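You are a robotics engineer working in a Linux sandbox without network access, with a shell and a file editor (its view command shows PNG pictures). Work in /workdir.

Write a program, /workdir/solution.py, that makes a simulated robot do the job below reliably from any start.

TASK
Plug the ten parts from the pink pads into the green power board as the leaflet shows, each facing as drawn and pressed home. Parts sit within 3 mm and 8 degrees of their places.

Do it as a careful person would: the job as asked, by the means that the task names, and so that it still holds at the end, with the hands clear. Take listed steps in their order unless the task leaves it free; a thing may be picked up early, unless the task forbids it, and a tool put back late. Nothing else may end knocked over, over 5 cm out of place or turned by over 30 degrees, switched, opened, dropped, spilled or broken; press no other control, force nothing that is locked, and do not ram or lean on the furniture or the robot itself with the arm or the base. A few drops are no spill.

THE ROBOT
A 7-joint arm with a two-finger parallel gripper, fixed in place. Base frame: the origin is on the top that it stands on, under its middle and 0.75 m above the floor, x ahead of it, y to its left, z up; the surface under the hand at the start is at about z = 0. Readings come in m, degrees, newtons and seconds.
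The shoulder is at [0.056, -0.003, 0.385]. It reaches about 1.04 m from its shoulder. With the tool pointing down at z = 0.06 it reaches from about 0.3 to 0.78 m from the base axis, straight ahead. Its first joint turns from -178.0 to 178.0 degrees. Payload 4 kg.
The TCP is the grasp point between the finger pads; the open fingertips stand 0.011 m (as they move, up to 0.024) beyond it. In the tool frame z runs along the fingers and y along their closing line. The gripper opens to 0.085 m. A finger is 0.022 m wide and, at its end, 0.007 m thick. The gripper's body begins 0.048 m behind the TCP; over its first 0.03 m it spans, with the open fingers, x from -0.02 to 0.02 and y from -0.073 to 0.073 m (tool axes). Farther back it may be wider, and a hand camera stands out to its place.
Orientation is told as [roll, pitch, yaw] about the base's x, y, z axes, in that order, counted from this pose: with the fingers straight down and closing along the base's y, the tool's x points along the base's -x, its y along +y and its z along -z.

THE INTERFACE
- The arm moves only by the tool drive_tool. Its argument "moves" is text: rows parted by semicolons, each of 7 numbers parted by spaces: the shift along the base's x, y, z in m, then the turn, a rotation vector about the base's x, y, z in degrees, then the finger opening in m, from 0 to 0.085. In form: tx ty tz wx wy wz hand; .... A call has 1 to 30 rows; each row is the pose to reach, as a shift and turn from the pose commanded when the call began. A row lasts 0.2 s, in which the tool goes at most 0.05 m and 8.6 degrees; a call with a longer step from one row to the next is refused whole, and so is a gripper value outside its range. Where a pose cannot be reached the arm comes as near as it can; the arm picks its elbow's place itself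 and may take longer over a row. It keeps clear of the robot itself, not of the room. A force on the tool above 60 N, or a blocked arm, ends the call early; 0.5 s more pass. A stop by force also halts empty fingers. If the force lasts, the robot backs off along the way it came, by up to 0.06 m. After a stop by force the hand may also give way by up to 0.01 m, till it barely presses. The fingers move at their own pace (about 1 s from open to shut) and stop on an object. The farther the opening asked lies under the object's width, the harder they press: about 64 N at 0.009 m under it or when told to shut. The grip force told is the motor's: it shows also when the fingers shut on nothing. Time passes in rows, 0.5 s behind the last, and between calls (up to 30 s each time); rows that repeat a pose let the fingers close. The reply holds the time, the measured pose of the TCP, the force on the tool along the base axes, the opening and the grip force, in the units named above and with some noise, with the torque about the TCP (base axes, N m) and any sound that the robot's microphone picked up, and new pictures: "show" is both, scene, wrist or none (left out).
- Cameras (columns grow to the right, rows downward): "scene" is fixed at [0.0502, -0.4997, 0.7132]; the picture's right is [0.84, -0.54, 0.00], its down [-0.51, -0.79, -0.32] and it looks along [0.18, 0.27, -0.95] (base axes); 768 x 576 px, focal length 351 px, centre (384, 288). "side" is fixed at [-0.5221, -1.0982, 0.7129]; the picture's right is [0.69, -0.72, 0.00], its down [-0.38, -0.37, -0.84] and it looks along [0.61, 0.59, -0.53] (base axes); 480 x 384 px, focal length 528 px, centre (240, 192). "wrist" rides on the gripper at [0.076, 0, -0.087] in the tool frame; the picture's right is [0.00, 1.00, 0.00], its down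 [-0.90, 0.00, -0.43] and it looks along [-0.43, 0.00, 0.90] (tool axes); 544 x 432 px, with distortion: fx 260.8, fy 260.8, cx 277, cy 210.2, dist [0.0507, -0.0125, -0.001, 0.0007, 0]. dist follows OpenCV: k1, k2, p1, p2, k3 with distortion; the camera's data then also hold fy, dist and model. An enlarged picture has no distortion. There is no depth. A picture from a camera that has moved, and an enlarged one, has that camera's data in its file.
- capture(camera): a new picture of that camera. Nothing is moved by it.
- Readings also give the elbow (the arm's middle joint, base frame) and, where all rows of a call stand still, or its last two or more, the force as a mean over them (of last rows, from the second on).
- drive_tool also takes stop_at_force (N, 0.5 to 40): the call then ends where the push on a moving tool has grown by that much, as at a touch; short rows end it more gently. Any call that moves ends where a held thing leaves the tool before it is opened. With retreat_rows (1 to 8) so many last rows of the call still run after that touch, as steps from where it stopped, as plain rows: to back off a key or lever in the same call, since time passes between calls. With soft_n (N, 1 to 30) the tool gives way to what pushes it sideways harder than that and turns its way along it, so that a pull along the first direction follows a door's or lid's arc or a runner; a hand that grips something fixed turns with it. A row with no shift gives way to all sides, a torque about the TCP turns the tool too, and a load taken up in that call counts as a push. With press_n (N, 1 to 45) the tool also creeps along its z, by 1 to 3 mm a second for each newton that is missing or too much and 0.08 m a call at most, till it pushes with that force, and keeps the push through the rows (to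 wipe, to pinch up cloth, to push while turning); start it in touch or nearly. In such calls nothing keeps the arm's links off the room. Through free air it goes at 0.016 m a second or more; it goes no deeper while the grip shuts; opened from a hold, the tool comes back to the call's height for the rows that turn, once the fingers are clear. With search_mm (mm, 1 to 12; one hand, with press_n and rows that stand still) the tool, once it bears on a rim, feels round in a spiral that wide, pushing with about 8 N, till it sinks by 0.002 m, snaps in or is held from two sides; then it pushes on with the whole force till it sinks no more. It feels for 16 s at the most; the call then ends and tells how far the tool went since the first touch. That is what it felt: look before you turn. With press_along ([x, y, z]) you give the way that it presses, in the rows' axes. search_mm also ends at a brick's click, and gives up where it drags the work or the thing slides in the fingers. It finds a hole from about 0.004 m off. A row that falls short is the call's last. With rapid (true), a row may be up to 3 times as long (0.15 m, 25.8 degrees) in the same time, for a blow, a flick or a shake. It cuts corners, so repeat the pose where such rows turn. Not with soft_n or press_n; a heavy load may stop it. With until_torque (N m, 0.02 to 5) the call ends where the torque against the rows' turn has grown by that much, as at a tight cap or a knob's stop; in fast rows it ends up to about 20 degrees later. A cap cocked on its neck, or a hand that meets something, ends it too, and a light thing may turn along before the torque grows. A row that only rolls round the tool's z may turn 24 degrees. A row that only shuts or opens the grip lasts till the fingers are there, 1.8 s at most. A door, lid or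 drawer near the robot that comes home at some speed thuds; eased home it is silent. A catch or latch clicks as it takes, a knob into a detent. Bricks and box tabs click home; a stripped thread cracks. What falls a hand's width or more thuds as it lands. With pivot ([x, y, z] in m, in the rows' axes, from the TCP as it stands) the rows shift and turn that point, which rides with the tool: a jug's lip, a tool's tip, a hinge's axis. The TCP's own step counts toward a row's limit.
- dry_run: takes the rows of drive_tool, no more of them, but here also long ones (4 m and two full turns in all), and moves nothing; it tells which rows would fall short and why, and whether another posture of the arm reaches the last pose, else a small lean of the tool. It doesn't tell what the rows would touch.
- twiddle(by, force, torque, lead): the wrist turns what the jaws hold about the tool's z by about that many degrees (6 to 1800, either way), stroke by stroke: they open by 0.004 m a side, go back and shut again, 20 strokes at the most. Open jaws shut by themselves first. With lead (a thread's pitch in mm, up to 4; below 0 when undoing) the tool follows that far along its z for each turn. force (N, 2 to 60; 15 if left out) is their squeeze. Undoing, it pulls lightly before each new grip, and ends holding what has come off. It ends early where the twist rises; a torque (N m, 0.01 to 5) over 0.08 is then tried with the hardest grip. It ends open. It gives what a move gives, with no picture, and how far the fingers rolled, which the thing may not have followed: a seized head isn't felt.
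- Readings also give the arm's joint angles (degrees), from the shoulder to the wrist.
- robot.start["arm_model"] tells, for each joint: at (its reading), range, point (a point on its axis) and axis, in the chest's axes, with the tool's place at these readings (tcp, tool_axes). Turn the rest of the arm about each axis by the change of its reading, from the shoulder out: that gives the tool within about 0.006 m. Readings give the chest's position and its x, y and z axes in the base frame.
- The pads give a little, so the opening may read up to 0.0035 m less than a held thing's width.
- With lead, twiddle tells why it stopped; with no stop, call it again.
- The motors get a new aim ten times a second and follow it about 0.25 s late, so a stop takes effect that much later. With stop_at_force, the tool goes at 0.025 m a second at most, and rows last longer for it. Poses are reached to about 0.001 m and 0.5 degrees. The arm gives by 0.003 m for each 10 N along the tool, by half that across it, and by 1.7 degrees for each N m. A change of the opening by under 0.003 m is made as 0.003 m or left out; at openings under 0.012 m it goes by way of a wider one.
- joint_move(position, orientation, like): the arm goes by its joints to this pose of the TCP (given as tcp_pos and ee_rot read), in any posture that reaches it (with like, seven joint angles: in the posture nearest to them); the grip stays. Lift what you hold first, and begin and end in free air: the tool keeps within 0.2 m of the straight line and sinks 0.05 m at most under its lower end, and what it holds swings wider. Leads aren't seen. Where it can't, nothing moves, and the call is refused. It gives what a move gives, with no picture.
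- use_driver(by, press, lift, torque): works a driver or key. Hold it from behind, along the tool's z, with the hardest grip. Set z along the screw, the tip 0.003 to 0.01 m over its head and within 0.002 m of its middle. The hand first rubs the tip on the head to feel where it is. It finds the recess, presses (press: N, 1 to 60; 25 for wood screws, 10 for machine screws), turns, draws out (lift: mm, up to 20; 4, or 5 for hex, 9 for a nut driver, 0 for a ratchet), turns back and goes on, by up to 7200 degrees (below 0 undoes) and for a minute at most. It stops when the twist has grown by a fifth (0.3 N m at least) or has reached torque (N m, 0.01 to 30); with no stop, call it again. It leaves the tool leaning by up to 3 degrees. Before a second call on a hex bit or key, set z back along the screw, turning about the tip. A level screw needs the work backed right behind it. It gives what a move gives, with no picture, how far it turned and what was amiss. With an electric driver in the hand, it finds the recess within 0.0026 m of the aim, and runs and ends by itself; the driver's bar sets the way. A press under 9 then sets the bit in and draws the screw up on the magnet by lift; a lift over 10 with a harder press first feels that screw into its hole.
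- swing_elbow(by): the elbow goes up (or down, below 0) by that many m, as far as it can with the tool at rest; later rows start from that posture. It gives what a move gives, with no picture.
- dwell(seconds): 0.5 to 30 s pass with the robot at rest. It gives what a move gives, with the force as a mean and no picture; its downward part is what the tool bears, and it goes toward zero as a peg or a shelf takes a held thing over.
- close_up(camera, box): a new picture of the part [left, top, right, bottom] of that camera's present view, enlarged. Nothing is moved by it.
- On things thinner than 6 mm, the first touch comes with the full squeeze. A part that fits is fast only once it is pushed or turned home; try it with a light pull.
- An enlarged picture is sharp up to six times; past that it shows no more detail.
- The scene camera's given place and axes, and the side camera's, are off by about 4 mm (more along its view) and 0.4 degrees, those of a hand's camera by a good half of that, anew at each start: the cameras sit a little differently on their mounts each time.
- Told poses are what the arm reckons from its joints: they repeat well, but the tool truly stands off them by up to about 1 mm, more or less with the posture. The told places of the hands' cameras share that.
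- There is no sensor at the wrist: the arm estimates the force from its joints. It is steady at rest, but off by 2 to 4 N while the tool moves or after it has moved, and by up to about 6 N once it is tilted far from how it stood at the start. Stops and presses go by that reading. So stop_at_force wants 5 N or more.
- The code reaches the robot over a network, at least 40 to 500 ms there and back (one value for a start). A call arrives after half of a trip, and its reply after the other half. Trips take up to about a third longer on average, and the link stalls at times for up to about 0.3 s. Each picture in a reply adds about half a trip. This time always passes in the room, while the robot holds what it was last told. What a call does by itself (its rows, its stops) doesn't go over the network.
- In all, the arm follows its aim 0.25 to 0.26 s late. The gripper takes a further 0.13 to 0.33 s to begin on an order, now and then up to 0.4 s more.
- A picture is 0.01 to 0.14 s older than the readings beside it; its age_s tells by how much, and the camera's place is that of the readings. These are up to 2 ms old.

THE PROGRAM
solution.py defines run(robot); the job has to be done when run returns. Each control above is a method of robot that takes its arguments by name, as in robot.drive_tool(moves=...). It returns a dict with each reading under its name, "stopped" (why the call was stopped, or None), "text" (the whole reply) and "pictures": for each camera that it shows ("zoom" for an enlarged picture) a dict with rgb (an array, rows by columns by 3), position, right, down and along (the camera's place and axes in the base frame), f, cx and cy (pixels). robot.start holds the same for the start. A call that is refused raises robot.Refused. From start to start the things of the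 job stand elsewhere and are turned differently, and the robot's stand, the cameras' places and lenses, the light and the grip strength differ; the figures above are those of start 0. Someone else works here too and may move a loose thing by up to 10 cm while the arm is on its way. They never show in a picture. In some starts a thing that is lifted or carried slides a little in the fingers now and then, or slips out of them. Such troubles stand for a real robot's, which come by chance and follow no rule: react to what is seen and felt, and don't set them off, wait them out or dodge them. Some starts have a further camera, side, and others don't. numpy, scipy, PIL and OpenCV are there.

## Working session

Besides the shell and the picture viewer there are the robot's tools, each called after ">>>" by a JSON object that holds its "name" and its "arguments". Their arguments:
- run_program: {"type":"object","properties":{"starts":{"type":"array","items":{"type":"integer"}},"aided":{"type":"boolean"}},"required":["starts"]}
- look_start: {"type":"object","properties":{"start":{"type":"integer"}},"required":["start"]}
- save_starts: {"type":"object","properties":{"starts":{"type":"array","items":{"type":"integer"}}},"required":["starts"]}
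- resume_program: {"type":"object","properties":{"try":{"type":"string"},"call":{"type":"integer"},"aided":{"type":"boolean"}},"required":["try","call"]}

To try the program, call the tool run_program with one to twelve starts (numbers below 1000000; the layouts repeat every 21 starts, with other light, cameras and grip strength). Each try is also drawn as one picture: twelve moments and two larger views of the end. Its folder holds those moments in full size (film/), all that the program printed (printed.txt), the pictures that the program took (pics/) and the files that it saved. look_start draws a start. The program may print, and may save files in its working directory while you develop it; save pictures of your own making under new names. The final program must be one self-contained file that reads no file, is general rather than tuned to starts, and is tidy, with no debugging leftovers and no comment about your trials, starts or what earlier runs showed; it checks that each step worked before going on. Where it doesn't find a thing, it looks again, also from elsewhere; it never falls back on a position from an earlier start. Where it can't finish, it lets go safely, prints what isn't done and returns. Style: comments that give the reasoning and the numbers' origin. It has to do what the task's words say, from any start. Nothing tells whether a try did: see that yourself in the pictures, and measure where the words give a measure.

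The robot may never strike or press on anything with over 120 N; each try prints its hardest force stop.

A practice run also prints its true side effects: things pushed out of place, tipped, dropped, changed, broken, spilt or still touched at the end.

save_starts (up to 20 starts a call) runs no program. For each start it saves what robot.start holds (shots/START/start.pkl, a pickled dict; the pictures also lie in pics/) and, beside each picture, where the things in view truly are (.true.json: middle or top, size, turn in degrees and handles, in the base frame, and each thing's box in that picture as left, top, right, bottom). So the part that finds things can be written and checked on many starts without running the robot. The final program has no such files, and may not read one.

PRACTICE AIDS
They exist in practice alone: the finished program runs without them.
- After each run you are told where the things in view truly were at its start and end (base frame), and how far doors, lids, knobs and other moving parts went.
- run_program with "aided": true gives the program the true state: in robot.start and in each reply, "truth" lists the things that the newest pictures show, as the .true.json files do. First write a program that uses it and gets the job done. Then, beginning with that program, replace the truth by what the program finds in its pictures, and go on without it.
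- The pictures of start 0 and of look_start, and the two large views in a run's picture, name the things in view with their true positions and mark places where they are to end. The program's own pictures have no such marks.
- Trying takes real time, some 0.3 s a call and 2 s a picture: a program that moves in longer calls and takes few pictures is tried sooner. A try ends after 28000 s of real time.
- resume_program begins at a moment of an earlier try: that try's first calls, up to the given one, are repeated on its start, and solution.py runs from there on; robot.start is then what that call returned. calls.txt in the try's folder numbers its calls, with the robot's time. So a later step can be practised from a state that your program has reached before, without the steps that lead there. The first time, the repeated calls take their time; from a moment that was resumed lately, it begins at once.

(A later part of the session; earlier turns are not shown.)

View /workdir/pics/m1.png

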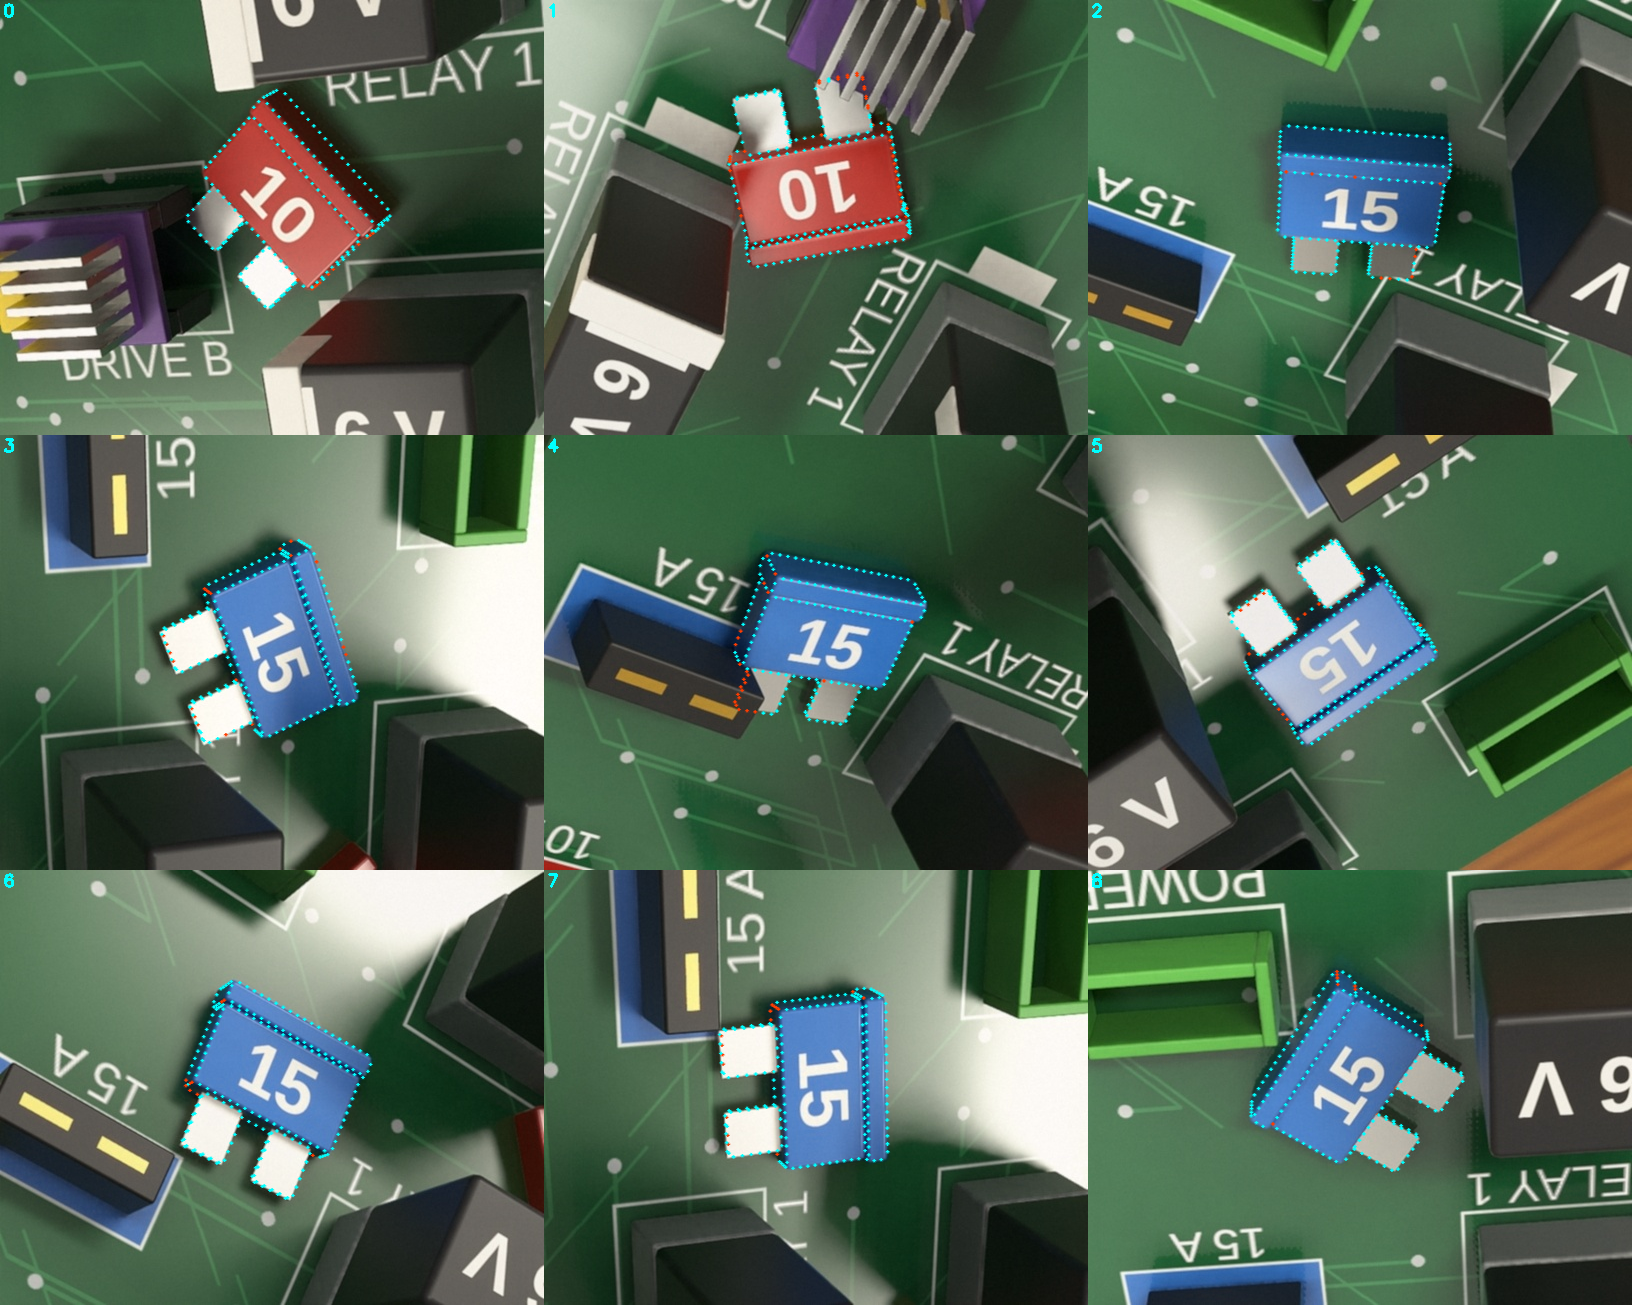

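```bash
cd /workdir && ls && wc -l src/*.py && cat mk.sh && cat src/j_job.py
```

```text
__pycache__
dev
keep
lg.sh
lh.sh
lr.sh
lu.sh
mk.sh
pics
runs
shots
solution.py
src
start0
tab.py
tmp
    83 src/a_geom.py
    61 src/a_space.py
   229 src/b_shape.py
   165 src/d_models.py
   310 src/e_arm.py
   204 src/f_sight.py
    72 src/g_plane.py
   364 src/h_bench.py
   285 src/i_plan.py
   498 src/j_job.py
  2271 total
#!/bin/bash
# mk.sh [extra files]: build solution.py
cd /workdir; python - src/[a-y]_*.py "$@" <<'E'
import sys
open('solution.py','w').write('\n\n\n'.join(open(f).read().strip('\n') for f in sys.argv[1:])+'\n')
E
python -m py_compile solution.py
# ----------------------------------------------------------------------------
# The job
# ----------------------------------------------------------------------------

TOUCH = 7.0  # N; the force reading is off by up to 4 N while the tool moves
HARDEST = 47.0  # N; push fits take 45 at the most, and the robot stops by itself at 60
ROUNDS = 12  # of looking and acting for one part, before the next has its turn


class Job:
    """held is the pose, in the tool's axes, of the part in the grasp; gripped is where it last came to sit."""

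    def __init__(self, robot):
        self.arm = Arm(robot)
        self.bench = Bench(self.arm)
        self.part = self.grasp = self.held = self.gripped = self.edges = None

    def load(self):
        return solids() if self.held is None else placed(self.held, self.part.kind.solids)

    def in_view(self):
        """The shapes that hide things from the hand camera: the fingers and what they hold."""
        fingers = Shape([box(*np.c_[middle - half, middle + half], "black") for *_, middle, half in hand(self.arm.gap)[:6]], pitch=50)
        return [(fingers, self.arm.T)] + ([] if self.held is None else [(self.part.kind.shape, self.arm.T @ self.held)])

    def screens(self):
        """These, and the parts that stand on the board and the pads."""
        return self.in_view() + [(kind.shape, T) for kind, T in self.bench.placed_parts(None)]

    def hover(self, tool):
        q = hover_posture(self.bench, tool, self.arm.q)
        if q is None:
            raise Mishap("the place is out of reach")
        self.arm.travel(q, self.bench.obstacles(), self.load())

    def lower(self, way, pace=1.0):
        """Move on slowly by that vector; tells whether nothing was touched."""
        return self.arm.glide(shift(way) @ self.arm.aim, pace, stop_at_force=TOUCH)

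    def rise(self, way):
        """Start slowly, since pins may still be in their holes."""
        self.arm.glide(shift(10 * unit(way)) @ self.arm.T, 3)
        self.arm.glide(shift(way - 10 * unit(way)) @ self.arm.aim, 10)

    def let_go(self):
        self.part.T, self.held = self.arm.T @ self.held, None
        self.arm.grip(self.grasp.opening)
        self.rise(HOVER * way_out(self.arm.T))

    def pick(self, grasp):
        arm, part, kind = self.arm, self.part, self.part.kind
        arm.grip(grasp.opening)
        self.hover(part.T @ grasp.G)
        # A last look shows that the part is still there, and takes out this posture's own error.
        view = arm.look(carry(part.T, kind.shape.middle), 3 * kind.radius)
        T, share = fit(kind.shape, part.T, [view], (1.5, 1, 0.6), (part.T, trust((0.5, 0.5, 0.2), 1)),
                       self.bench.shapes(part) + self.in_view())
        if share < 0.4:
            raise Mishap(f"the {part.name} is not where it was")
        tool, out = T @ grasp.G, way_out(T @ grasp.G)
        reached = arm.glide(shift(18 * out) @ tool, 5, stop_at_force=TOUCH)
        if reached:
            arm.settle(shift(18 * out) @ tool)
            reached = self.lower(-18 * out, 1.5) or (arm.T[:3, 3] - tool[:3, 3]) @ out < 1.2
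        if not reached:
            self.rise(HOVER * out)
            raise Mishap(f"the fingers met something over the {part.name}")
        if not arm.stopped:
            arm.settle(tool, [out])
        arm.grip(0)
        # The fingers centre the part and square it to their faces; only the rest of their miss remains.
        miss = difference(inv(tool) @ arm.T, np.eye(4)) * [1, 0, 1, 0, 1, 0]
        self.held = self.gripped = inv(grasp.G @ nudged(np.eye(4), miss))
        self.grasp, self.edges, part.T = grasp, np.nan, None
        if not self.holding():
            self.let_go()
            raise Mishap(f"the fingers did not close on the {part.name} as they should")
        with contextlib.suppress(Unseen):  # it cannot have slid yet, so later pictures are held against this one
            self.watch_part()
        self.draw_out()

    def comes_free(self, shape, where, height):
        """Lift the held part a little; tells whether the pad or board that its pins were in stayed behind.

        These are so light that they would come along before the force reading showed it.
        """
        pins = (self.arm.T @ self.held)[:3, 3]
        self.arm.glide(shift(height * EZ) @ self.arm.aim, 2)
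        view, others = self.arm.look(pins, 220), self.screens()
        _, stayed = fit(shape, where, [view], (4, 2, 1), (where, LEVEL), others)
        now, share = max((fit(shape, S, [view], (8, 4, 2, 1), (S, trust(3, 6)), others)
                          for S in (where, shift(0.8 * height * EZ) @ where)), key=lambda found: found[1])
        # A fit that is free to lean meets up to a tenth more of the edges by chance.
        return share < stayed + 0.12 or carry(now @ inv(where), pins)[2] - pins[2] < height / 2

    def draw_out(self):
        """Lift the part. Pins that lean in a seat or a socket jam there, so it is set upright first."""
        arm, bench, T = self.arm, self.bench, self.arm.T @ self.held
        holes = [(pad.shape, where, seat) for pad, where in bench.pads for _, seat in pad.seats]
        holes += [(BOARD, bench.board, socket.home) for socket in SOCKETS]
        shape, where, hole = min(holes, key=lambda h: np.linalg.norm((h[1] @ h[2] - T)[:3, 3]))
        if np.linalg.norm((where @ hole - T)[:3, 3]) > 6 or slant(T[:3, 2]) > 12:
            return self.rise(LIFT * EZ)
        pins, upright = carry(T, -3 * EZ), turn(np.cross(T[:3, 2], EZ), slant(T[:3, 2]))
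        start, aside = arm.T, np.cross(where[:3, 3] - pins, EZ)
        for lean in (0, 2, -2, 4, -4):
            arm.glide(about(pins, turn(aside, lean) @ upright) @ start, 2)
            if self.comes_free(shape, where, 15):
                return self.rise((LIFT - 15) * EZ)
        arm.glide(start, 2)
        self.let_go()
        raise Mishap(f"the {self.part.name} sticks where it is")

    def holding(self):
        """The pads give by up to 3.5 mm."""
        return self.arm.squeeze > 5 and max(self.grasp.width - 3.8, 1) < self.arm.gap < self.grasp.width + 1.5

    def cross_edges(self, view, screens):
        """How far the picture's edges lie off those of the held part that run across it; nan where there are none."""
        shape, T = self.part.kind.shape, self.arm.T @ self.held
        found, edges = Matches(shape, T, view, 1.0, screens), np.full(len(shape.core), np.nan)
        gap, _, met = found.gaps(T, 0.3)
        edges[found.index] = np.where((met > 0.3) & (np.abs(found.normal[:, 1]) > 0.7), gap, np.nan)
        return edges

    def watch_part(self, pushed=False):
        """Measure how the part sits in the fingers now.

        One picture tells its distance to 1 mm only, so each fit is tied to a way in which the part can have
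        got there: it stayed, it slid along the fingers, or it was driven up or tipped between the pads.
        """
        arm, kind = self.arm, self.part.kind
        if not self.holding():
            raise Slipped(f"the {self.part.name} is no longer in the fingers")
        T, last = arm.T @ self.gripped, arm.T @ self.held
        screens = self.in_view()[:1] + [(pad.shape, where) for pad, where in self.bench.pads]
        middle = carry(T, kind.shape.middle)
        view = arm.look(middle, 3 * kind.radius + 10)
        evidence = [Evidence(view, self.bench.balance, middle, kind.radius + 5, screens)]
        _, y, z = arm.T[:3, :3].T
        patch = carry(arm.T, (fingertip(arm.gap) - self.grasp.bite / 2) * EZ)
        slide, lift = np.r_[z, 0, 0, 0], np.r_[way_out(arm.T), 0, 0, 0]
        tip = np.radians(np.r_[np.cross(y, T[:3, 3] - patch), y])
        sight = np.r_[unit(middle - view.T[:3, 3]), 0, 0, 0]
        scatter = np.diag([0.4] * 3 + [np.radians(0.6)] * 3) - 0.35 * np.outer(sight, sight)

        def tried(S, *ways):
            spread = np.vstack(ways)
            return Sighting(kind, evidence, S, screens, (S, np.linalg.inv(spread.T @ spread)))

        def merit(found):
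            # A pose must not gain by turning its faint edges out of sight.
            now, before = (Matches(kind.shape, S, view, 0.6, screens).length.sum() + 5 for S in (found.T, T))
            step = difference(found.T @ shift(kind.body), T @ shift(kind.body))
            return (found.share * min(now / before, 1) + 0.3 * found.match
                    - 0.01 * np.linalg.norm(step[:3]) - 0.3 * np.linalg.norm(step[3:]))

        def best(favourite, others, margin):
            return max(favourite, *others, key=lambda found: merit(found) + margin * (found is favourite))

        found = stayed = tried(T, scatter)
        # All these ways move the part up or down in the picture. A change of light leaves over 40 % of its edges in place.
        known = np.isfinite(self.edges).sum()
        if (np.abs(self.cross_edges(view, screens) - self.edges) < 0.1).sum() <= 0.4 * known:
            slides = np.arange(0, self.grasp.bite + 2.5, 2)
            if known and not pushed:  # held against the last picture, a slide shows to 0.2 mm
                near, *farther = (tried(nudged(last, mm * slide), 0.4 * scatter, 1.5 * slide) for mm in slides)
                slid = best(near, farther, 0.06)
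                if (slid.T - last)[:3, 3] @ z > 0.75:
                    found = best(slid, [stayed], 0.08)
            others = [tried(nudged(T, mm * slide), scatter, 1.5 * slide, 3 * tip) for mm in slides]
            others += [tried(nudged(T, mm * lift + degrees * tip), scatter, 1.5 * lift, 4 * tip)
                       for mm in (0, 2.5, 5) for degrees in (-20, -10, 0, 10, 20) if pushed]
            found = best(found, others, 0 if pushed else 0.2)  # without a push a part seldom tips
            if found.share < 0.35:
                raise Unseen(f"the {self.part.name} does not show in the fingers as it should")
        self.held = inv(arm.T) @ found.T
        self.edges = self.cross_edges(view, screens)
        if found is not stayed:
            self.gripped = self.held

    def watch(self, shape, T, place):
        """Measure the board or a pad around a place on it, from where the hand is; they are loose and may have moved."""
        view = self.arm.look(place, 190)
        for reaches in ((2, 1.2, 0.6), (8, 5, 3, 1.5, 0.6)):
            now, share = fit(shape, T, [view], reaches, (T, LEVEL), self.screens())
            if share > 0.35:
                return now
        raise Moved(f"the {'board' if shape is BOARD else 'pad'} is not where it was")

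    def watch_board(self):
        board = levelled(self.bench.board, PCB_TOP)
        self.bench.move_board(self.watch(BOARD, board, carry(board, self.part.socket.home[:3, 3])))

    def height(self):
        """How far the held part is above home."""
        return self.bench.off_home(self.part, self.arm.T @ self.held)[0][2]

    def is_on_rim(self, force):
        """Pins in their holes sink by 1 mm under a light push. On the rim they don't, or the part tips in the fingers."""
        if force > 20:
            with contextlib.suppress(Unseen):
                self.watch_part(pushed=True)
        depth, lean = self.part.kind.plug_length - self.height(), slant((self.arm.T @ self.held)[:3, 2])
        return force > np.interp(depth, (0.2, 0.6, 1.1), (10, 15, HARDEST)) or lean > 7

    def push(self, lowest, idle):
        """Push down in steps of about 5 N until the part snaps in or the tool is at its lowest, then ease off.

        Tells the force, counted from the idle reading.
        """
        arm, force = self.arm, 0
        arm.snapped = False
        while not (arm.snapped or force > HARDEST or arm.T[2, 3] < lowest):
            if not arm.glide(shift(-2.4 * EZ) @ arm.aim, 1.2):
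                break
            force = arm.force[2] - idle
            if self.held is not None and not arm.snapped and self.is_on_rim(force):
                break
        for _ in range(3):
            if arm.T[2, 3] - arm.aim[2, 3] > 1.2:
                arm.glide(shift((arm.T[2, 3] - arm.aim[2, 3]) * EZ) @ arm.aim, 3)
        self.part.snapped = arm.snapped
        return force

    def approaches(self, home, watch):
        """Hold the pins just over their holes, a little differently each time, and yield the tool's pose for home.

        watch measures from where the hand is, and tells the part's home anew.
        """
        arm, length = self.arm, self.part.kind.plug_length
        self.watch_part()
        self.hover(home @ inv(self.held))
        home = watch()
        self.watch_part()
        arm.glide(shift((length + 8) * EZ) @ home @ inv(self.held), 5, stop_at_force=TOUCH)
        # The holes catch pins that are up to 0.8 mm off. One camera tells least well how far things
        # are, so after a miss try nearer and farther first.
        for along, across in ((0, 0), (0, 0), (0.8, 0), (-0.8, 0), (0, 0.8), (0, -0.8), (1.6, 0), (-1.6, 0)):
            home = watch()
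            self.watch_part()
            tool = home @ inv(self.held)
            if clearance(placed(tool, hand(self.grasp.width)), self.bench.things())[0] < -1:  # less may be the camera's error
                raise Mishap(f"the {self.part.name} has slid too far in the fingers")
            sight = unit((arm.T[:3, :3] @ (CAMERA[:3, 3] - 24 * EZ)) * [1, 1, 0])
            over = shift(along * sight + across * np.cross(EZ, sight) + (length + 1.8) * EZ) @ tool
            if arm.glide(over, 2.4, stop_at_force=TOUCH):
                arm.settle(over, point=carry(self.held, -length * EZ))
                yield tool
            else:
                arm.glide(shift(8 * EZ) @ arm.T, 2)
        raise Mishap(f"the pins of the {self.part.name} do not find their holes")

    def insert(self, facing):
        """Bring the held part's pins into the socket, push it home and let go."""
        arm, bench, part, length = self.arm, self.bench, self.part, self.part.kind.plug_length

        def watch():
            self.watch_board()
            return bench.board @ part.socket.home @ facing

        in_vain = 0
        for tool in self.approaches(bench.board @ part.socket.home @ facing, watch):
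            force = self.push(tool[2, 3] - 3, arm.force[2])
            if part.snapped:
                return self.let_go()
            with contextlib.suppress(Mishap):  # the hand must not go anywhere before the part is known to be free
                self.watch_part(pushed=True)
            # A part that is in its holes but takes more than the grip can push is left there to be pressed.
            upright = slant((arm.T @ self.held)[:3, 2]) < 6 and not part.kind.topples
            if force > 25 and upright and 1.5 < self.height() < length - 1:
                return self.let_go()
            pushed = arm.aim
            if not self.comes_free(BOARD, bench.board, np.clip(length + 8 - self.height(), 10, 16)):
                arm.glide(pushed, 2)  # it is fast, though no snap was heard
                return self.let_go()
            in_vain += force > HARDEST - 7
            if in_vain == 3:  # then it cannot sit in the fingers as it seems to
                raise Mishap(f"the {part.name} does not go in")

    def stand(self, seat):
        """Stand the held part in a seat, which takes no force, and let go."""
        arm, length = self.arm, self.part.kind.plug_length
        pad, where = min(self.bench.pads, key=lambda pad: np.linalg.norm((pad[1] - seat)[:3, 3]))

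        def watch():
            return self.watch(pad.shape, where, seat[:3, 3]) @ inv(where) @ seat

        for tool in self.approaches(seat, watch):
            self.lower((tool[2, 3] + 0.5 - arm.aim[2, 3]) * EZ)
            self.watch_part(pushed=True)
            T = arm.T @ self.held
            if T[2, 3] - seat[2, 3] < length / 2 and np.linalg.norm(carry(inv(seat) @ T, -length * EZ)[:2]) < 2.5:
                return self.let_go()
            arm.glide(shift(10 * EZ) @ arm.T, 2)

    def press(self):
        """Press a part that stands in its socket home with the closed fingertips."""
        arm, bench, part = self.arm, self.bench, self.part
        options = []
        for yaw in (90, 270, 0, 180):  # the seam between the fingers had better cross the part's long top edges
            R = turn(EZ, yaw) @ TOOL_DOWN
            G = part.socket.home @ pose(R, part.kind.crown + fingertip(0) * EZ)
            if clearance(placed(bench.board @ G, hand(0)), bench.things(part))[0] > MARGIN:
                options.append((arm.joints.best(bench.board @ G, arm.q)[1] + 2 * (yaw % 180 == 0), G))
        if not options:
            raise Mishap(f"the fingers find no room on the {part.name}")
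        G = min(options, key=lambda option: option[0])[1]
        # A flat part that leans has the pins of its high end on the rim; a drag towards its low end frees them.
        drag = 3 * unit(part.T[:3, 2] * [1, 1, 0]) * (slant(part.T[:3, 2]) > 3 and part.kind.crown[2] < 10)
        arm.grip(0)
        self.hover(bench.board @ G)
        self.watch_board()
        arm.settle(shift(18 * EZ) @ bench.board @ G)
        idle = arm.force[2]
        self.lower(-18 * EZ)
        arm.glide(shift(drag - 2 * EZ) @ arm.aim, 1)
        self.push((bench.board @ G)[2, 3] - 3, idle)
        self.rise(HOVER * EZ)

    def put_down(self, place):
        self.hover(place @ inv(self.held))
        with contextlib.suppress(Unseen):
            self.watch_part()
        over = shift(8 * EZ) @ place @ inv(self.held)
        if not self.arm.glide(over, 5, stop_at_force=TOUCH):
            self.rise(HOVER * EZ)
            raise Mishap(f"something lies where the {self.part.name} was to go")
        self.arm.settle(over)
        self.lower(-12 * EZ)
        self.let_go()

    def shove(self, tool, run, stroke):
        arm, out = self.arm, way_out(tool)
        arm.grip(0)
        self.hover(tool)
        if self.lower(-HOVER * out, 2.5):
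            arm.settle(tool, [out])
            before = arm.T
            self.lower(stroke + run * unit(stroke), 2)
            self.part.T = shift(unit(stroke) * max(np.linalg.norm((arm.T - before)[:3, 3]) - run, 0)) @ self.part.T
            arm.glide(shift(-1.5 * unit(stroke) + 3 * out) @ arm.T, 2)
        self.rise(HOVER * out)

    def drag(self, tool, stroke, twist):
        arm = self.arm
        arm.grip(0)
        self.hover(tool)
        if not self.lower(-(HOVER + 4) * EZ) and arm.T[2, 3] < tool[2, 3] + 3:
            before = arm.T
            arm.glide(shift(-2 * EZ) @ arm.aim, 1)  # about 5 N: the part follows, and the board or pad stays
            move = shift(stroke) @ about(carry(self.part.T, self.part.kind.body), turn(EZ, twist))
            arm.glide(move @ arm.aim, 1.5, stop_at_force=2 * TOUCH)
            self.part.T = arm.T @ inv(before) @ self.part.T
        self.rise(HOVER * EZ)

    def make_room(self):
        """Shove or drag a part that the fingers cannot get round to where they can, or else set a neighbour farther off."""
        bench, part, place = self.bench, self.part, self.part.T[:3, 3]
        for stroke, twist in ways_to_room(bench, part):
            start = shoving_pose(bench, part, stroke) if twist is None else dragging_pose(bench, part, stroke, twist)
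            if start is not None:
                part.shoves.append((place, unit(stroke)))
                return self.shove(*start, stroke) if twist is None else self.drag(start, stroke, twist)
        loose = [other for other in bench.parts if other is not part and not other.home and other.T is not None]
        for other in sorted(loose, key=lambda other: np.linalg.norm(other.T[:3, 3] - place)):
            if np.linalg.norm(other.T[:3, 3] - place) < 60 and bench.inspect(other):
                goals = [Site(bench, other, shift(fall * EZ) @ T) for T, fall in stopovers(bench, other)
                         if np.linalg.norm(T[:3, 3] - place) > 90]
                _, grasp, goal = choose_grasp(Site(bench, other, other.T), goals)
                if grasp:
                    self.part = other
                    self.pick(grasp)
                    return self.put_down(goal.T)
        raise Lost(f"the fingers find no room at the {part.name}")

    def set_aside(self, put, places):
        """Put the held part in the first of these places that its grasp allows and that proves to be free."""
        tried = []
        for place in places:
            # Fingers that are shut have nothing between them.
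            if self.held is None or self.arm.gap < 1 or len(tried) == 3:
                return
            tool = place @ inv(self.held)
            if (all(np.linalg.norm((place - other)[:2, 3]) > 25 for other in tried) and slant(-tool[:3, 2]) < STEEPEST
                    and clearance(placed(tool, self.grasp.solids), self.bench.obstacles())[0] > 0
                    and hover_posture(self.bench, tool) is not None):
                tried.append(place)
                with contextlib.suppress(Mishap):
                    put(place)

    def recover(self):
        """Free the hand and get it clear, whatever went wrong: into a seat, onto a pad, or else straight down."""
        arm, bench, part = self.arm, self.bench, self.part
        arm.aim = arm.T
        if self.held is not None:
            if arm.T[2, 3] < 110:  # its pins may be in their holes
                with contextlib.suppress(Mishap):
                    self.rise(20 * EZ)
            rests = [*resting_poses(part.kind), shift(part.kind.plug_length * EZ)]
            self.set_aside(self.stand, free_seats(bench, part))
            self.set_aside(self.put_down, (T for rest in rests for T in free_places(bench, part, rest)))
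        if self.held is not None and arm.gap >= 1:
            with contextlib.suppress(Mishap):
                self.lower(-arm.T[2, 3] * EZ, 5)
                self.let_go()
        if self.held is not None:
            part.last, self.held = arm.T[:3, 3], None
        with contextlib.suppress(Mishap):
            if arm.T[2, 3] < 110:
                self.rise(HOVER * way_out(arm.T))

    def carry_in(self):
        """Take the part from where it is seen to its socket, or to where it is better to grasp."""
        bench, part = self.bench, self.part
        grasp, goal = plan(bench, part)
        if grasp is None:
            return self.make_room()
        facing = inv(bench.board @ part.socket.home) @ goal.T
        self.pick(grasp)
        if not goal.pushed:
            return self.stand(goal.T) if goal.threaded else self.put_down(goal.T)
        try:
            self.insert(facing)
        except Moved:
            self.rise(HOVER * EZ)
            bench.find_board(bench.overviews((-80, 80), self.load()), self.load())
            self.insert(facing)

    def plug_in(self, part):
        """Work on a part until it is home. Each round begins by looking where it is and how it lies."""
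        bench, presses, losses = self.bench, 0, 0
        for _ in range(ROUNDS):
            self.part = part
            try:
                bench.locate(part)
                tips, lean, twist = bench.off_home(part, part.T)
                if np.linalg.norm(tips) < 1.5 and lean < 5 and twist < 5 and (part.snapped or presses):
                    part.home = True
                    return
                if np.linalg.norm(tips[:2]) < 2.5 and tips[2] < part.kind.plug_length + 3 and lean < 25 and twist < 10 and presses < 2:
                    presses += 1
                    self.press()
                else:
                    presses, part.snapped = 0, False
                    self.carry_in()
                if part.snapped:
                    self.watch_board()
                    part.home = bench.shows_home(part, [self.arm.look(part.T[:3, 3], 4 * part.kind.radius)])
                    if part.home:
                        return
            except (Mishap, ValueError, cv2.error) as mishap:  # the last two come from pictures that show nothing of use
                losses += isinstance(mishap, Lost)
                if losses == 2:
                    return print(mishap)
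                print(f"{mishap}; looking again")
                self.recover()
                bench.doubt = True

    def check(self):
        """Look the whole board over from two sides; a part that does not show at home is open again."""
        bench = self.bench
        bench.find_board(bench.overviews((-80, 80)))
        views = bench.views(bench.board[:3, 3], 230, 240, 2)
        for part in bench.parts:
            if part.home and not bench.shows_home(part, views):
                part.T, part.home = bench.board @ part.socket.home, False

    def work(self):
        bench = self.bench
        for attempt in range(3):
            try:
                bench.survey()
                break
            except Mishap as mishap:
                print(f"{mishap}; looking again")
                bench.row = None
        else:
            return
        for _ in range(3):
            for part in bench.parts:
                if not part.home:
                    self.plug_in(part)
            with contextlib.suppress(Mishap):
                self.check()
            if all(part.home for part in bench.parts):
                return


def run(robot):
    job = Job(robot)
    try:
        job.work()
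    except Exception as error:  # whatever it is, the hand still has to let go
        print(f"Stopped by {error!r}")
    job.recover()
    missing = [part.name for part in job.bench.parts if not part.home]
    print("Not plugged in: " + ", ".join(missing) if missing else "All ten parts are plugged in.")
```

```bash
cd /workdir && cat src/i_plan.py
```

```text
# ----------------------------------------------------------------------------
# Choosing a grasp that suits both the place where a part is and the place where it goes
# ----------------------------------------------------------------------------

HOVER = 35.0  # the tool stops this far over a grasp, and looks, before it goes down
LIFT = 45.0  # and rises this far with a part that it has picked
MARGIN = 0.7  # the least gap beside the fingers: about what the tool misses its place by
FAIR = 4.2  # the cost of a fair grasp; the best cost about 2
STEEPEST = 63.0  # degrees that the tool may lean before the gripper's body meets the bench


class Grasp:
    """The tool's pose G in the part's axes; bite is how deep the gripped faces lie inside the pads' outline."""

    def __init__(self, G, width, bite):
        self.G, self.width, self.bite, self.opening = G, width, bite, width + 6
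        self.solids = np.concatenate([hand(width)[:6], hand(self.opening)])


def way_out(tool):
    """The steepest way up that keeps the open fingers on both sides of the part."""
    return unit(EZ - tool[:3, 1] * tool[2, 1])


def hover_posture(bench, tool, near=None):
    """A posture over the tool's pose from which the arm can go straight down to it, or None."""
    joints = bench.arm.joints
    for q in (joints.posture(tool, wish) for wish in (near, None)):
        if q is not None and clearance(joints.bulk(q, solids()), bench.obstacles())[0] >= 10:
            q = joints.follow(q, shift(HOVER * way_out(tool)) @ tool)
            if q is not None:
                return q
    return None


class Family:
    """The grasps that close on one block of a part with the tool turned by R: a place for the TCP makes one of them."""

    def __init__(self, kind, axis, block, cost, R):
        self.kind, self.axis, self.block, self.cost, self.R, self.width = kind, axis, block, cost, R, np.ptp(block[axis])

    def grasps(self):
        """The places for the TCP, their bites and costs, and how far they grip beside the line of a push."""
        middle, half, R = self.block.mean(1), np.ptp(self.block, axis=1) / 2, self.R
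        face = np.array(list(itertools.product(*[np.linspace(-h, h, 11) if k != self.axis else [0] for k, h in enumerate(half)])))
        x, _, z = (face @ R).T
        most = 2 * round(x.max() / 2) + 8
        aside, depth = (grid.reshape(-1, 1) for grid in np.meshgrid(np.arange(-most, most + 1, 2),
                                                                    np.arange(z.min() + 1.5, z.max() + 6, 0.3)))
        inside = np.minimum(11 - np.abs(x - aside), depth - z)  # a pad is 22 mm wide
        bite, touched = inside.max(1), np.clip(inside, 0, 1)
        beside = (middle + touched @ face / (touched.sum(1, keepdims=True) + 1e-9))[:, :2] * (np.arange(2) != self.axis)
        cost = 10 / np.clip(bite, 0.1, 6) + 0.6 * (1 - touched.mean(1)) + 0.02 * np.abs(aside[:, 0])
        places = middle + aside * R[:, 0] + (depth - fingertip(self.width)) * R[:, 2]
        free = clearance(placed(pose(R), hand(self.width + 2.4)), self.kind.solids, places) > MARGIN
        return [values[(bite >= 1.8) & free] for values in (places, bite, cost, np.linalg.norm(beside, axis=1))]


@functools.cache
def families(kind):
    """One for each hold, either way round, and every 5 degrees about its axis."""
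    found = []
    for (axis, block, cost), side, pitch in itertools.product(kind.holds, (1, -1), range(0, 360, 5)):
        y = side * np.eye(3)[axis]
        z = turn(y, pitch) @ (EY if axis == 2 else EZ)
        found.append(Family(kind, axis, block, cost, np.array([np.cross(y, z), y, z]).T))
    return found


class Site:
    """A pose of a part among the other things, and what grasps cost there.

    In a seat or a socket its pins have to be threaded; in a socket it is pushed as well.
    """

    def __init__(self, bench, part, T, cost=0.0, threaded=False, pushed=False):
        self.bench, self.things, self.T, self.cost = bench, bench.things(part), T, cost
        self.threaded, self.pushed = threaded, pushed
        leans = np.degrees(np.arccos(np.clip([-T[2, :3] @ family.R[:, 2] for family in families(part.kind)], -1, 1)))
        self.leans = {family: lean for family, lean in zip(families(part.kind), leans) if lean < STEEPEST}
        self.strain, self.crowding = functools.cache(self.strain), functools.cache(self.crowding)

    def strain(self, family):
        """The cost of the tool's turn."""
        tool = self.T @ pose(family.R, family.block.mean(1) - 20 * family.R[:, 2])
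        cost = self.cost + (self.leans[family] / 45) ** 2 + 0.5 * self.bench.arm.joints.best(tool)[1]
        # The leaflet's place is known least well, so the hand had better keep 20 mm off it, also as it rises.
        gaps = clearance(placed(tool, hand(family.width)), self.bench.stand, np.outer((0, LIFT), EZ), 20)
        cost += 1.5 * (1 - max(gaps.min(), 0) / 20) ** 2
        # The pins and the holes are seen best from about 30 degrees aside.
        glance = slant(tool[:3, :3] @ (CAMERA[:3, 3] - 24 * EZ))
        return cost + self.threaded * (family.cost + ((glance - 30) / 45) ** 2)

    def crowding(self, family):
        """The cost of each of a family's grasps for the little room that it has, and for its weakness."""
        places, bites, _, beside = family.grasps
        T = shift(-1.2 * self.pushed * EZ) @ self.T  # the fingers get that much lower when they push
        there, shifts = placed(T @ pose(family.R), Grasp(None, family.width, 0).solids), places @ T[:3, :3].T
        gaps = np.minimum(clearance(there, self.things, shifts, 3), clearance(there[12:], self.bench.clutter, shifts, 3))
        # A push that passes beside the gripped patch turns the part in the fingers. A part that topples
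        # cannot be let go and pressed afterwards, so its grasp has to bear the whole push.
        weakness = (beside / 4) ** 2 + family.kind.topples * (8 / bites) ** 2 if self.pushed else (beside / 28) ** 2
        return np.where(gaps > MARGIN, 0.12 * (3 - gaps) ** 2 + weakness, np.inf)

    def admits(self, grasp):
        """Whether the hand can come down to a grasp, and rise from there."""
        tool = self.T @ grasp.G
        there = placed(tool, grasp.solids)
        return (clearance(there, self.things, np.outer(np.arange(3, HOVER + 1, 4), way_out(tool))).min() > MARGIN
                and clearance(there, self.bench.stand, np.outer(np.arange(0, LIFT + 1, 5), EZ)).min() > 2
                and hover_posture(self.bench, tool) is not None)


def choose_grasp(start, goals):
    """The best (cost, grasp, goal) for taking a part from one site to one of some others; cost inf if there is none."""
    options = [(start.strain(family) + goal.strain(family), family, goal)
               for goal in goals for family in goal.leans if family in start.leans and len(family.grasps[0])]
    best = np.inf, None, None
    for strain, family, goal in sorted(options, key=lambda option: option[0]):
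        places, bites, costs, _ = family.grasps
        costs = strain + costs + start.crowding(family)
        if costs.min() < best[0]:
            costs += goal.crowding(family)
            grasp = Grasp(pose(family.R, places[costs.argmin()]), family.width, bites[costs.argmin()])
            if costs.min() < best[0] and start.admits(grasp) and goal.admits(grasp):
                best = costs.min(), grasp, goal
        if strain + 10 / 6 > best[0]:
            break
    return best


def free_places(bench, part, rest):
    """Poses, on the pads between their seats, in which a part can be put down; the nearer pad first."""
    things, near = bench.things(part), bench.arm.T if part.T is None else part.T
    pads = sorted((T for _, T in bench.pads), key=lambda T: np.linalg.norm((T - near)[:2, 3]))
    for (x, y), pad in itertools.product(((0, 20), (-46, -52), (46, -52), (0, 50), (0, -12)), pads):
        poses = [pad @ pose(turn(EZ, yaw), (x, y, PAD_TOP)) @ rest for yaw in range(0, 360, 45)]
        yield from (T for T in poses if clearance(placed(shift(4 * EZ) @ T, part.kind.solids), things)[0] > 3.5)


def propped_places(bench, part):
    """Poses in which a flat part stands on a long edge with its face against a seat; alone it would fall over."""
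    things, (_, edge, face) = bench.things(part), part.kind.shape.hi.max(0)
    for (pad, T), yaw, flip in itertools.product(bench.pads, range(0, 360, 90), (0, 180)):
        for kind, seat in pad.seats:
            side = (0, pad.SEAT_SIZES[kind][yaw % 180 == 0] / 2 + face + 1.5, PAD_TOP + edge - SEAT_TOP)
            place = T @ seat @ pose(turn(EZ, yaw)) @ pose(turn(EY, flip) @ turn(EX, 90), side)
            if clearance(placed(shift(2 * EZ) @ place, part.kind.solids), things)[0] > 1:
                yield place


def free_seats(bench, part):
    """The poses in which a part that goes in either way round can be stood in a seat of its own."""
    turns = part.kind.turns
    return [seat @ S for seat in bench.seats(part.kind) for S in turns if len(turns) > 1 and bench.is_vacant(seat, part)]


def stopovers(bench, part):
    """Where a part may be put down on its way, and how far it may fall there; that leaves the fingers more room."""
    rests = resting_poses(part.kind)
    for rest in rests:
        if len(rests) == 2 and slant(rest[:3, 2]) > 170:  # a flat part, which lies only on its pins or its face
            yield from ((place, 4) for place in propped_places(bench, part))
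        yield from ((place, 8) for place in free_places(bench, part, rest))


def plan(bench, part):
    """A grasp for the part and the site to take it to: its socket, or a better place to grasp it. Else None, None."""
    socket = [Site(bench, part, bench.board @ part.socket.home @ S, 0, True, True) for S in part.kind.turns]
    seats = [Site(bench, part, T, 0, True) for T in free_seats(bench, part)]
    stops = [(Site(bench, part, place), Site(bench, part, shift(fall * EZ) @ place, 2)) for place, fall in stopovers(bench, part)
             if np.linalg.norm((place - part.T)[:3, 3]) > 8 or angle(inv(place) @ part.T) > 20]  # not as it lies already

    def leg(site, goals):
        cost, *step = choose_grasp(site, goals)
        return (cost / FAIR) ** 2, *step

    from_seat = 2 + (leg(Site(bench, part, seats[0].T), socket)[0] if seats else np.inf)

    @functools.cache
    def way(site, most):
        """The best way on from a site with so many stopovers on the pads at most. Each costs 2, and a fair grasp 1."""
        best = leg(site, socket)
        if best[0] > from_seat:
            cost, *step = leg(site, seats)
            best = min(best, (cost + from_seat, *step), key=lambda option: option[0])
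        for count, stop in enumerate(stops * (most > 0)):
            if best[0] < 2 * most + 0.5 + count / 100:  # the longer the search, the less particular
                break
            if most > 1 or way(stop[0], 0)[0] + 2 < best[0]:
                cost, *step = leg(site, stop)
                if cost + 2 < best[0] and cost + 2 + way(stop[0], most - 1)[0] < best[0]:
                    best = cost + 2 + way(stop[0], most - 1)[0], *step
        return best

    start = Site(bench, part, part.T)
    if leg(start, [start])[0] < np.inf:
        for most in (1, 2, 3):
            cost, *step = way(start, most)
            if cost < np.inf:
                return step
    return None, None


def shoving_pose(bench, part, stroke):
    """Where the closed fingertips start to shove a part from behind, and their free run up to it. Or None."""
    T, things, way = part.T, bench.things(part), unit(stroke)
    body = placed(T, part.kind.solids)
    start = np.r_[carry(T, part.kind.body)[:2], carry(T, part.kind.shape.corners)[:, 2].min() + 1.5]
    tip = np.array(list(itertools.product(np.linspace(-11, 11, 12), np.linspace(-7.4, 7.4, 8), [fingertip(0)])))
    backs = np.arange(0, 50, 0.5)
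    for lean, yaw, azimuth in itertools.product((0, 15, 30), (90, 270, 0, 180), range(0, 360, 45)):
        R = turn(EZ, heading(way)) @ turn(turn(EZ, azimuth) @ EX, lean) @ turn(EZ, yaw) @ TOOL_DOWN
        low = tip @ R.T
        low = low[low[:, 2] < low[:, 2].min() + 1]  # this much of the tips is aimed at the part's middle
        tool = pose(R, start - np.r_[low.mean(0)[:2], low[:, 2].min()])
        there, down = placed(tool, hand(0)), np.outer(range(0, 36, 4), way_out(tool))
        gaps = clearance(there, body, (down - backs[:, None, None] * way).reshape(-1, 3)).reshape(len(backs), -1)
        back = backs[(gaps.min(1) > 1.5).argmax()]
        # They have to meet its body, not just its pins, even if they come out 1.5 mm too high.
        run = back - backs[clearance(there, body[:-1], 1.5 * EZ - backs[:, None] * way) < 0].max(initial=-np.inf)
        if not 0 < run < 12:
            continue
        shifts = np.r_[down, np.linspace(0 * way, stroke + run * way, 12)] - back * way
        if (min(clearance(there, things, shifts).min(), clearance(there[6:], bench.clutter, shifts).min()) > 1
                and all(hover_posture(bench, shift(step) @ tool) is not None for step in shifts[[0, -1]])):
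            return shift(-back * way) @ tool, run
    return None


def dragging_pose(bench, part, stroke, twist):
    """Where the closed fingertips press on a part's top to drag it along. Or None."""
    things, middle = bench.things(part), carry(part.T, part.kind.body)
    start = np.r_[middle[:2], carry(part.T, part.kind.shape.corners)[:, 2].max() + fingertip(0)]
    # The tips measure 22 by 15 mm, so the part's middle stays under them when they are this far off it.
    offsets = 1.5 * np.array(list(itertools.product(range(-6, 7), range(-4, 5), [0])))
    options = []
    for yaw in range(0, 360, 15):
        tool, gaps = pose(turn(EZ, heading(bench.board[:3, 0]) + yaw) @ TOOL_DOWN, start), 3
        way = [shift(share * stroke) @ about(middle, turn(EZ, share * twist)) @ tool for share in np.linspace(0, 1, 5)]
        for T in itertools.takewhile(lambda _: np.max(gaps) > 0, way):
            there, shifts = placed(T, hand(0)), offsets @ T[:3, :3].T - EZ
            gaps = np.minimum(gaps, np.minimum(clearance(there, things, shifts, 3), clearance(there[6:], bench.clutter, shifts, 3)))
        options += [(0.3 * np.linalg.norm(offset) - gap, offset, way) for offset, gap in zip(offsets, gaps) if gap > 0]
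    for _, offset, way in sorted(options, key=lambda option: option[0])[:200]:
        if all(hover_posture(bench, T @ shift(offset)) is not None for T in (way[0], way[-1])):
            return way[0] @ shift(offset)
    return None


def ways_to_room(bench, part):
    """Strokes that slide a hemmed-in part to where it can be grasped, or has more room at least; the best first.

    With each comes the twist of a drag, or None for a shove.
    """
    T, kind, things = part.T, part.kind, bench.things(part)
    middle, floor = carry(T, kind.body), carry(T, kind.shape.corners)[:, 2].min()
    walls = things[things[:, 3, 2] + (np.abs(things[:, :3, 2]) * things[:, 4]).sum(1) > floor + 2]
    footing = np.array([(*(middle[:2] + corner), floor - 2) for corner in itertools.product((-5, 5), repeat=2)])
    strokes = [length * turn(EZ, heading(bench.board[:3, 0]) + azimuth) @ EX
               for azimuth in range(0, 360, 15) for length in (7, 15, 25, 35)]
    # The part must not fall off what it lies on.
    strokes = np.array([0 * EX] + [s for s in strokes if clearance(solids([span(0, 1)] * 3), things, footing + s).max() < 0])

    @functools.cache
    def grasp_cost(index, twist):
        end = Site(bench, part, shift(strokes[index]) @ about(middle, turn(EZ, twist)) @ T)
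        some = [family for family in sorted(end.leans, key=end.leans.get) if len(family.grasps[0])][:48:3]
        return min([20] + [(family.grasps[2] + end.crowding(family)).min() for family in some])

    options = []
    for twist in (0, -25, 25, -50, 50):
        gaps = np.array([clearance(placed(about(middle, turn(EZ, share * twist)) @ T, kind.solids), walls, share * strokes)
                         for share in np.linspace(0, 1, 12)])
        for index in np.flatnonzero(gaps.min(0) > min(gaps[0, 0], 0.5) - 0.1):
            stroke = strokes[index]
            # It had better go away from the tools, and not the way that it would not go before.
            cost = 0.07 * max(abs(carry(inv(bench.row), middle + stroke)[1]) - TOOLS_BEGIN, 0) - 0.3 * gaps[-1, index]
            cost += 4 * sum(np.linalg.norm(place - T[:3, 3]) < 6 and way @ unit(stroke) > 0.8 for place, way in part.shoves)
            # A drag may end 4 mm off. A shove turns the part by an amount that is not known.
            options.append((cost + grasp_cost(index, twist) + 2, stroke, twist))
            if twist == 0 and np.linalg.norm(stroke) > 10:
                options.append((cost + np.mean([grasp_cost(index, yaw) for yaw in (-25, 0, 25)]), stroke, None))
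    return [(stroke, twist) for _, stroke, twist in sorted(options, key=lambda option: option[0]) if stroke.any() or twist]
```

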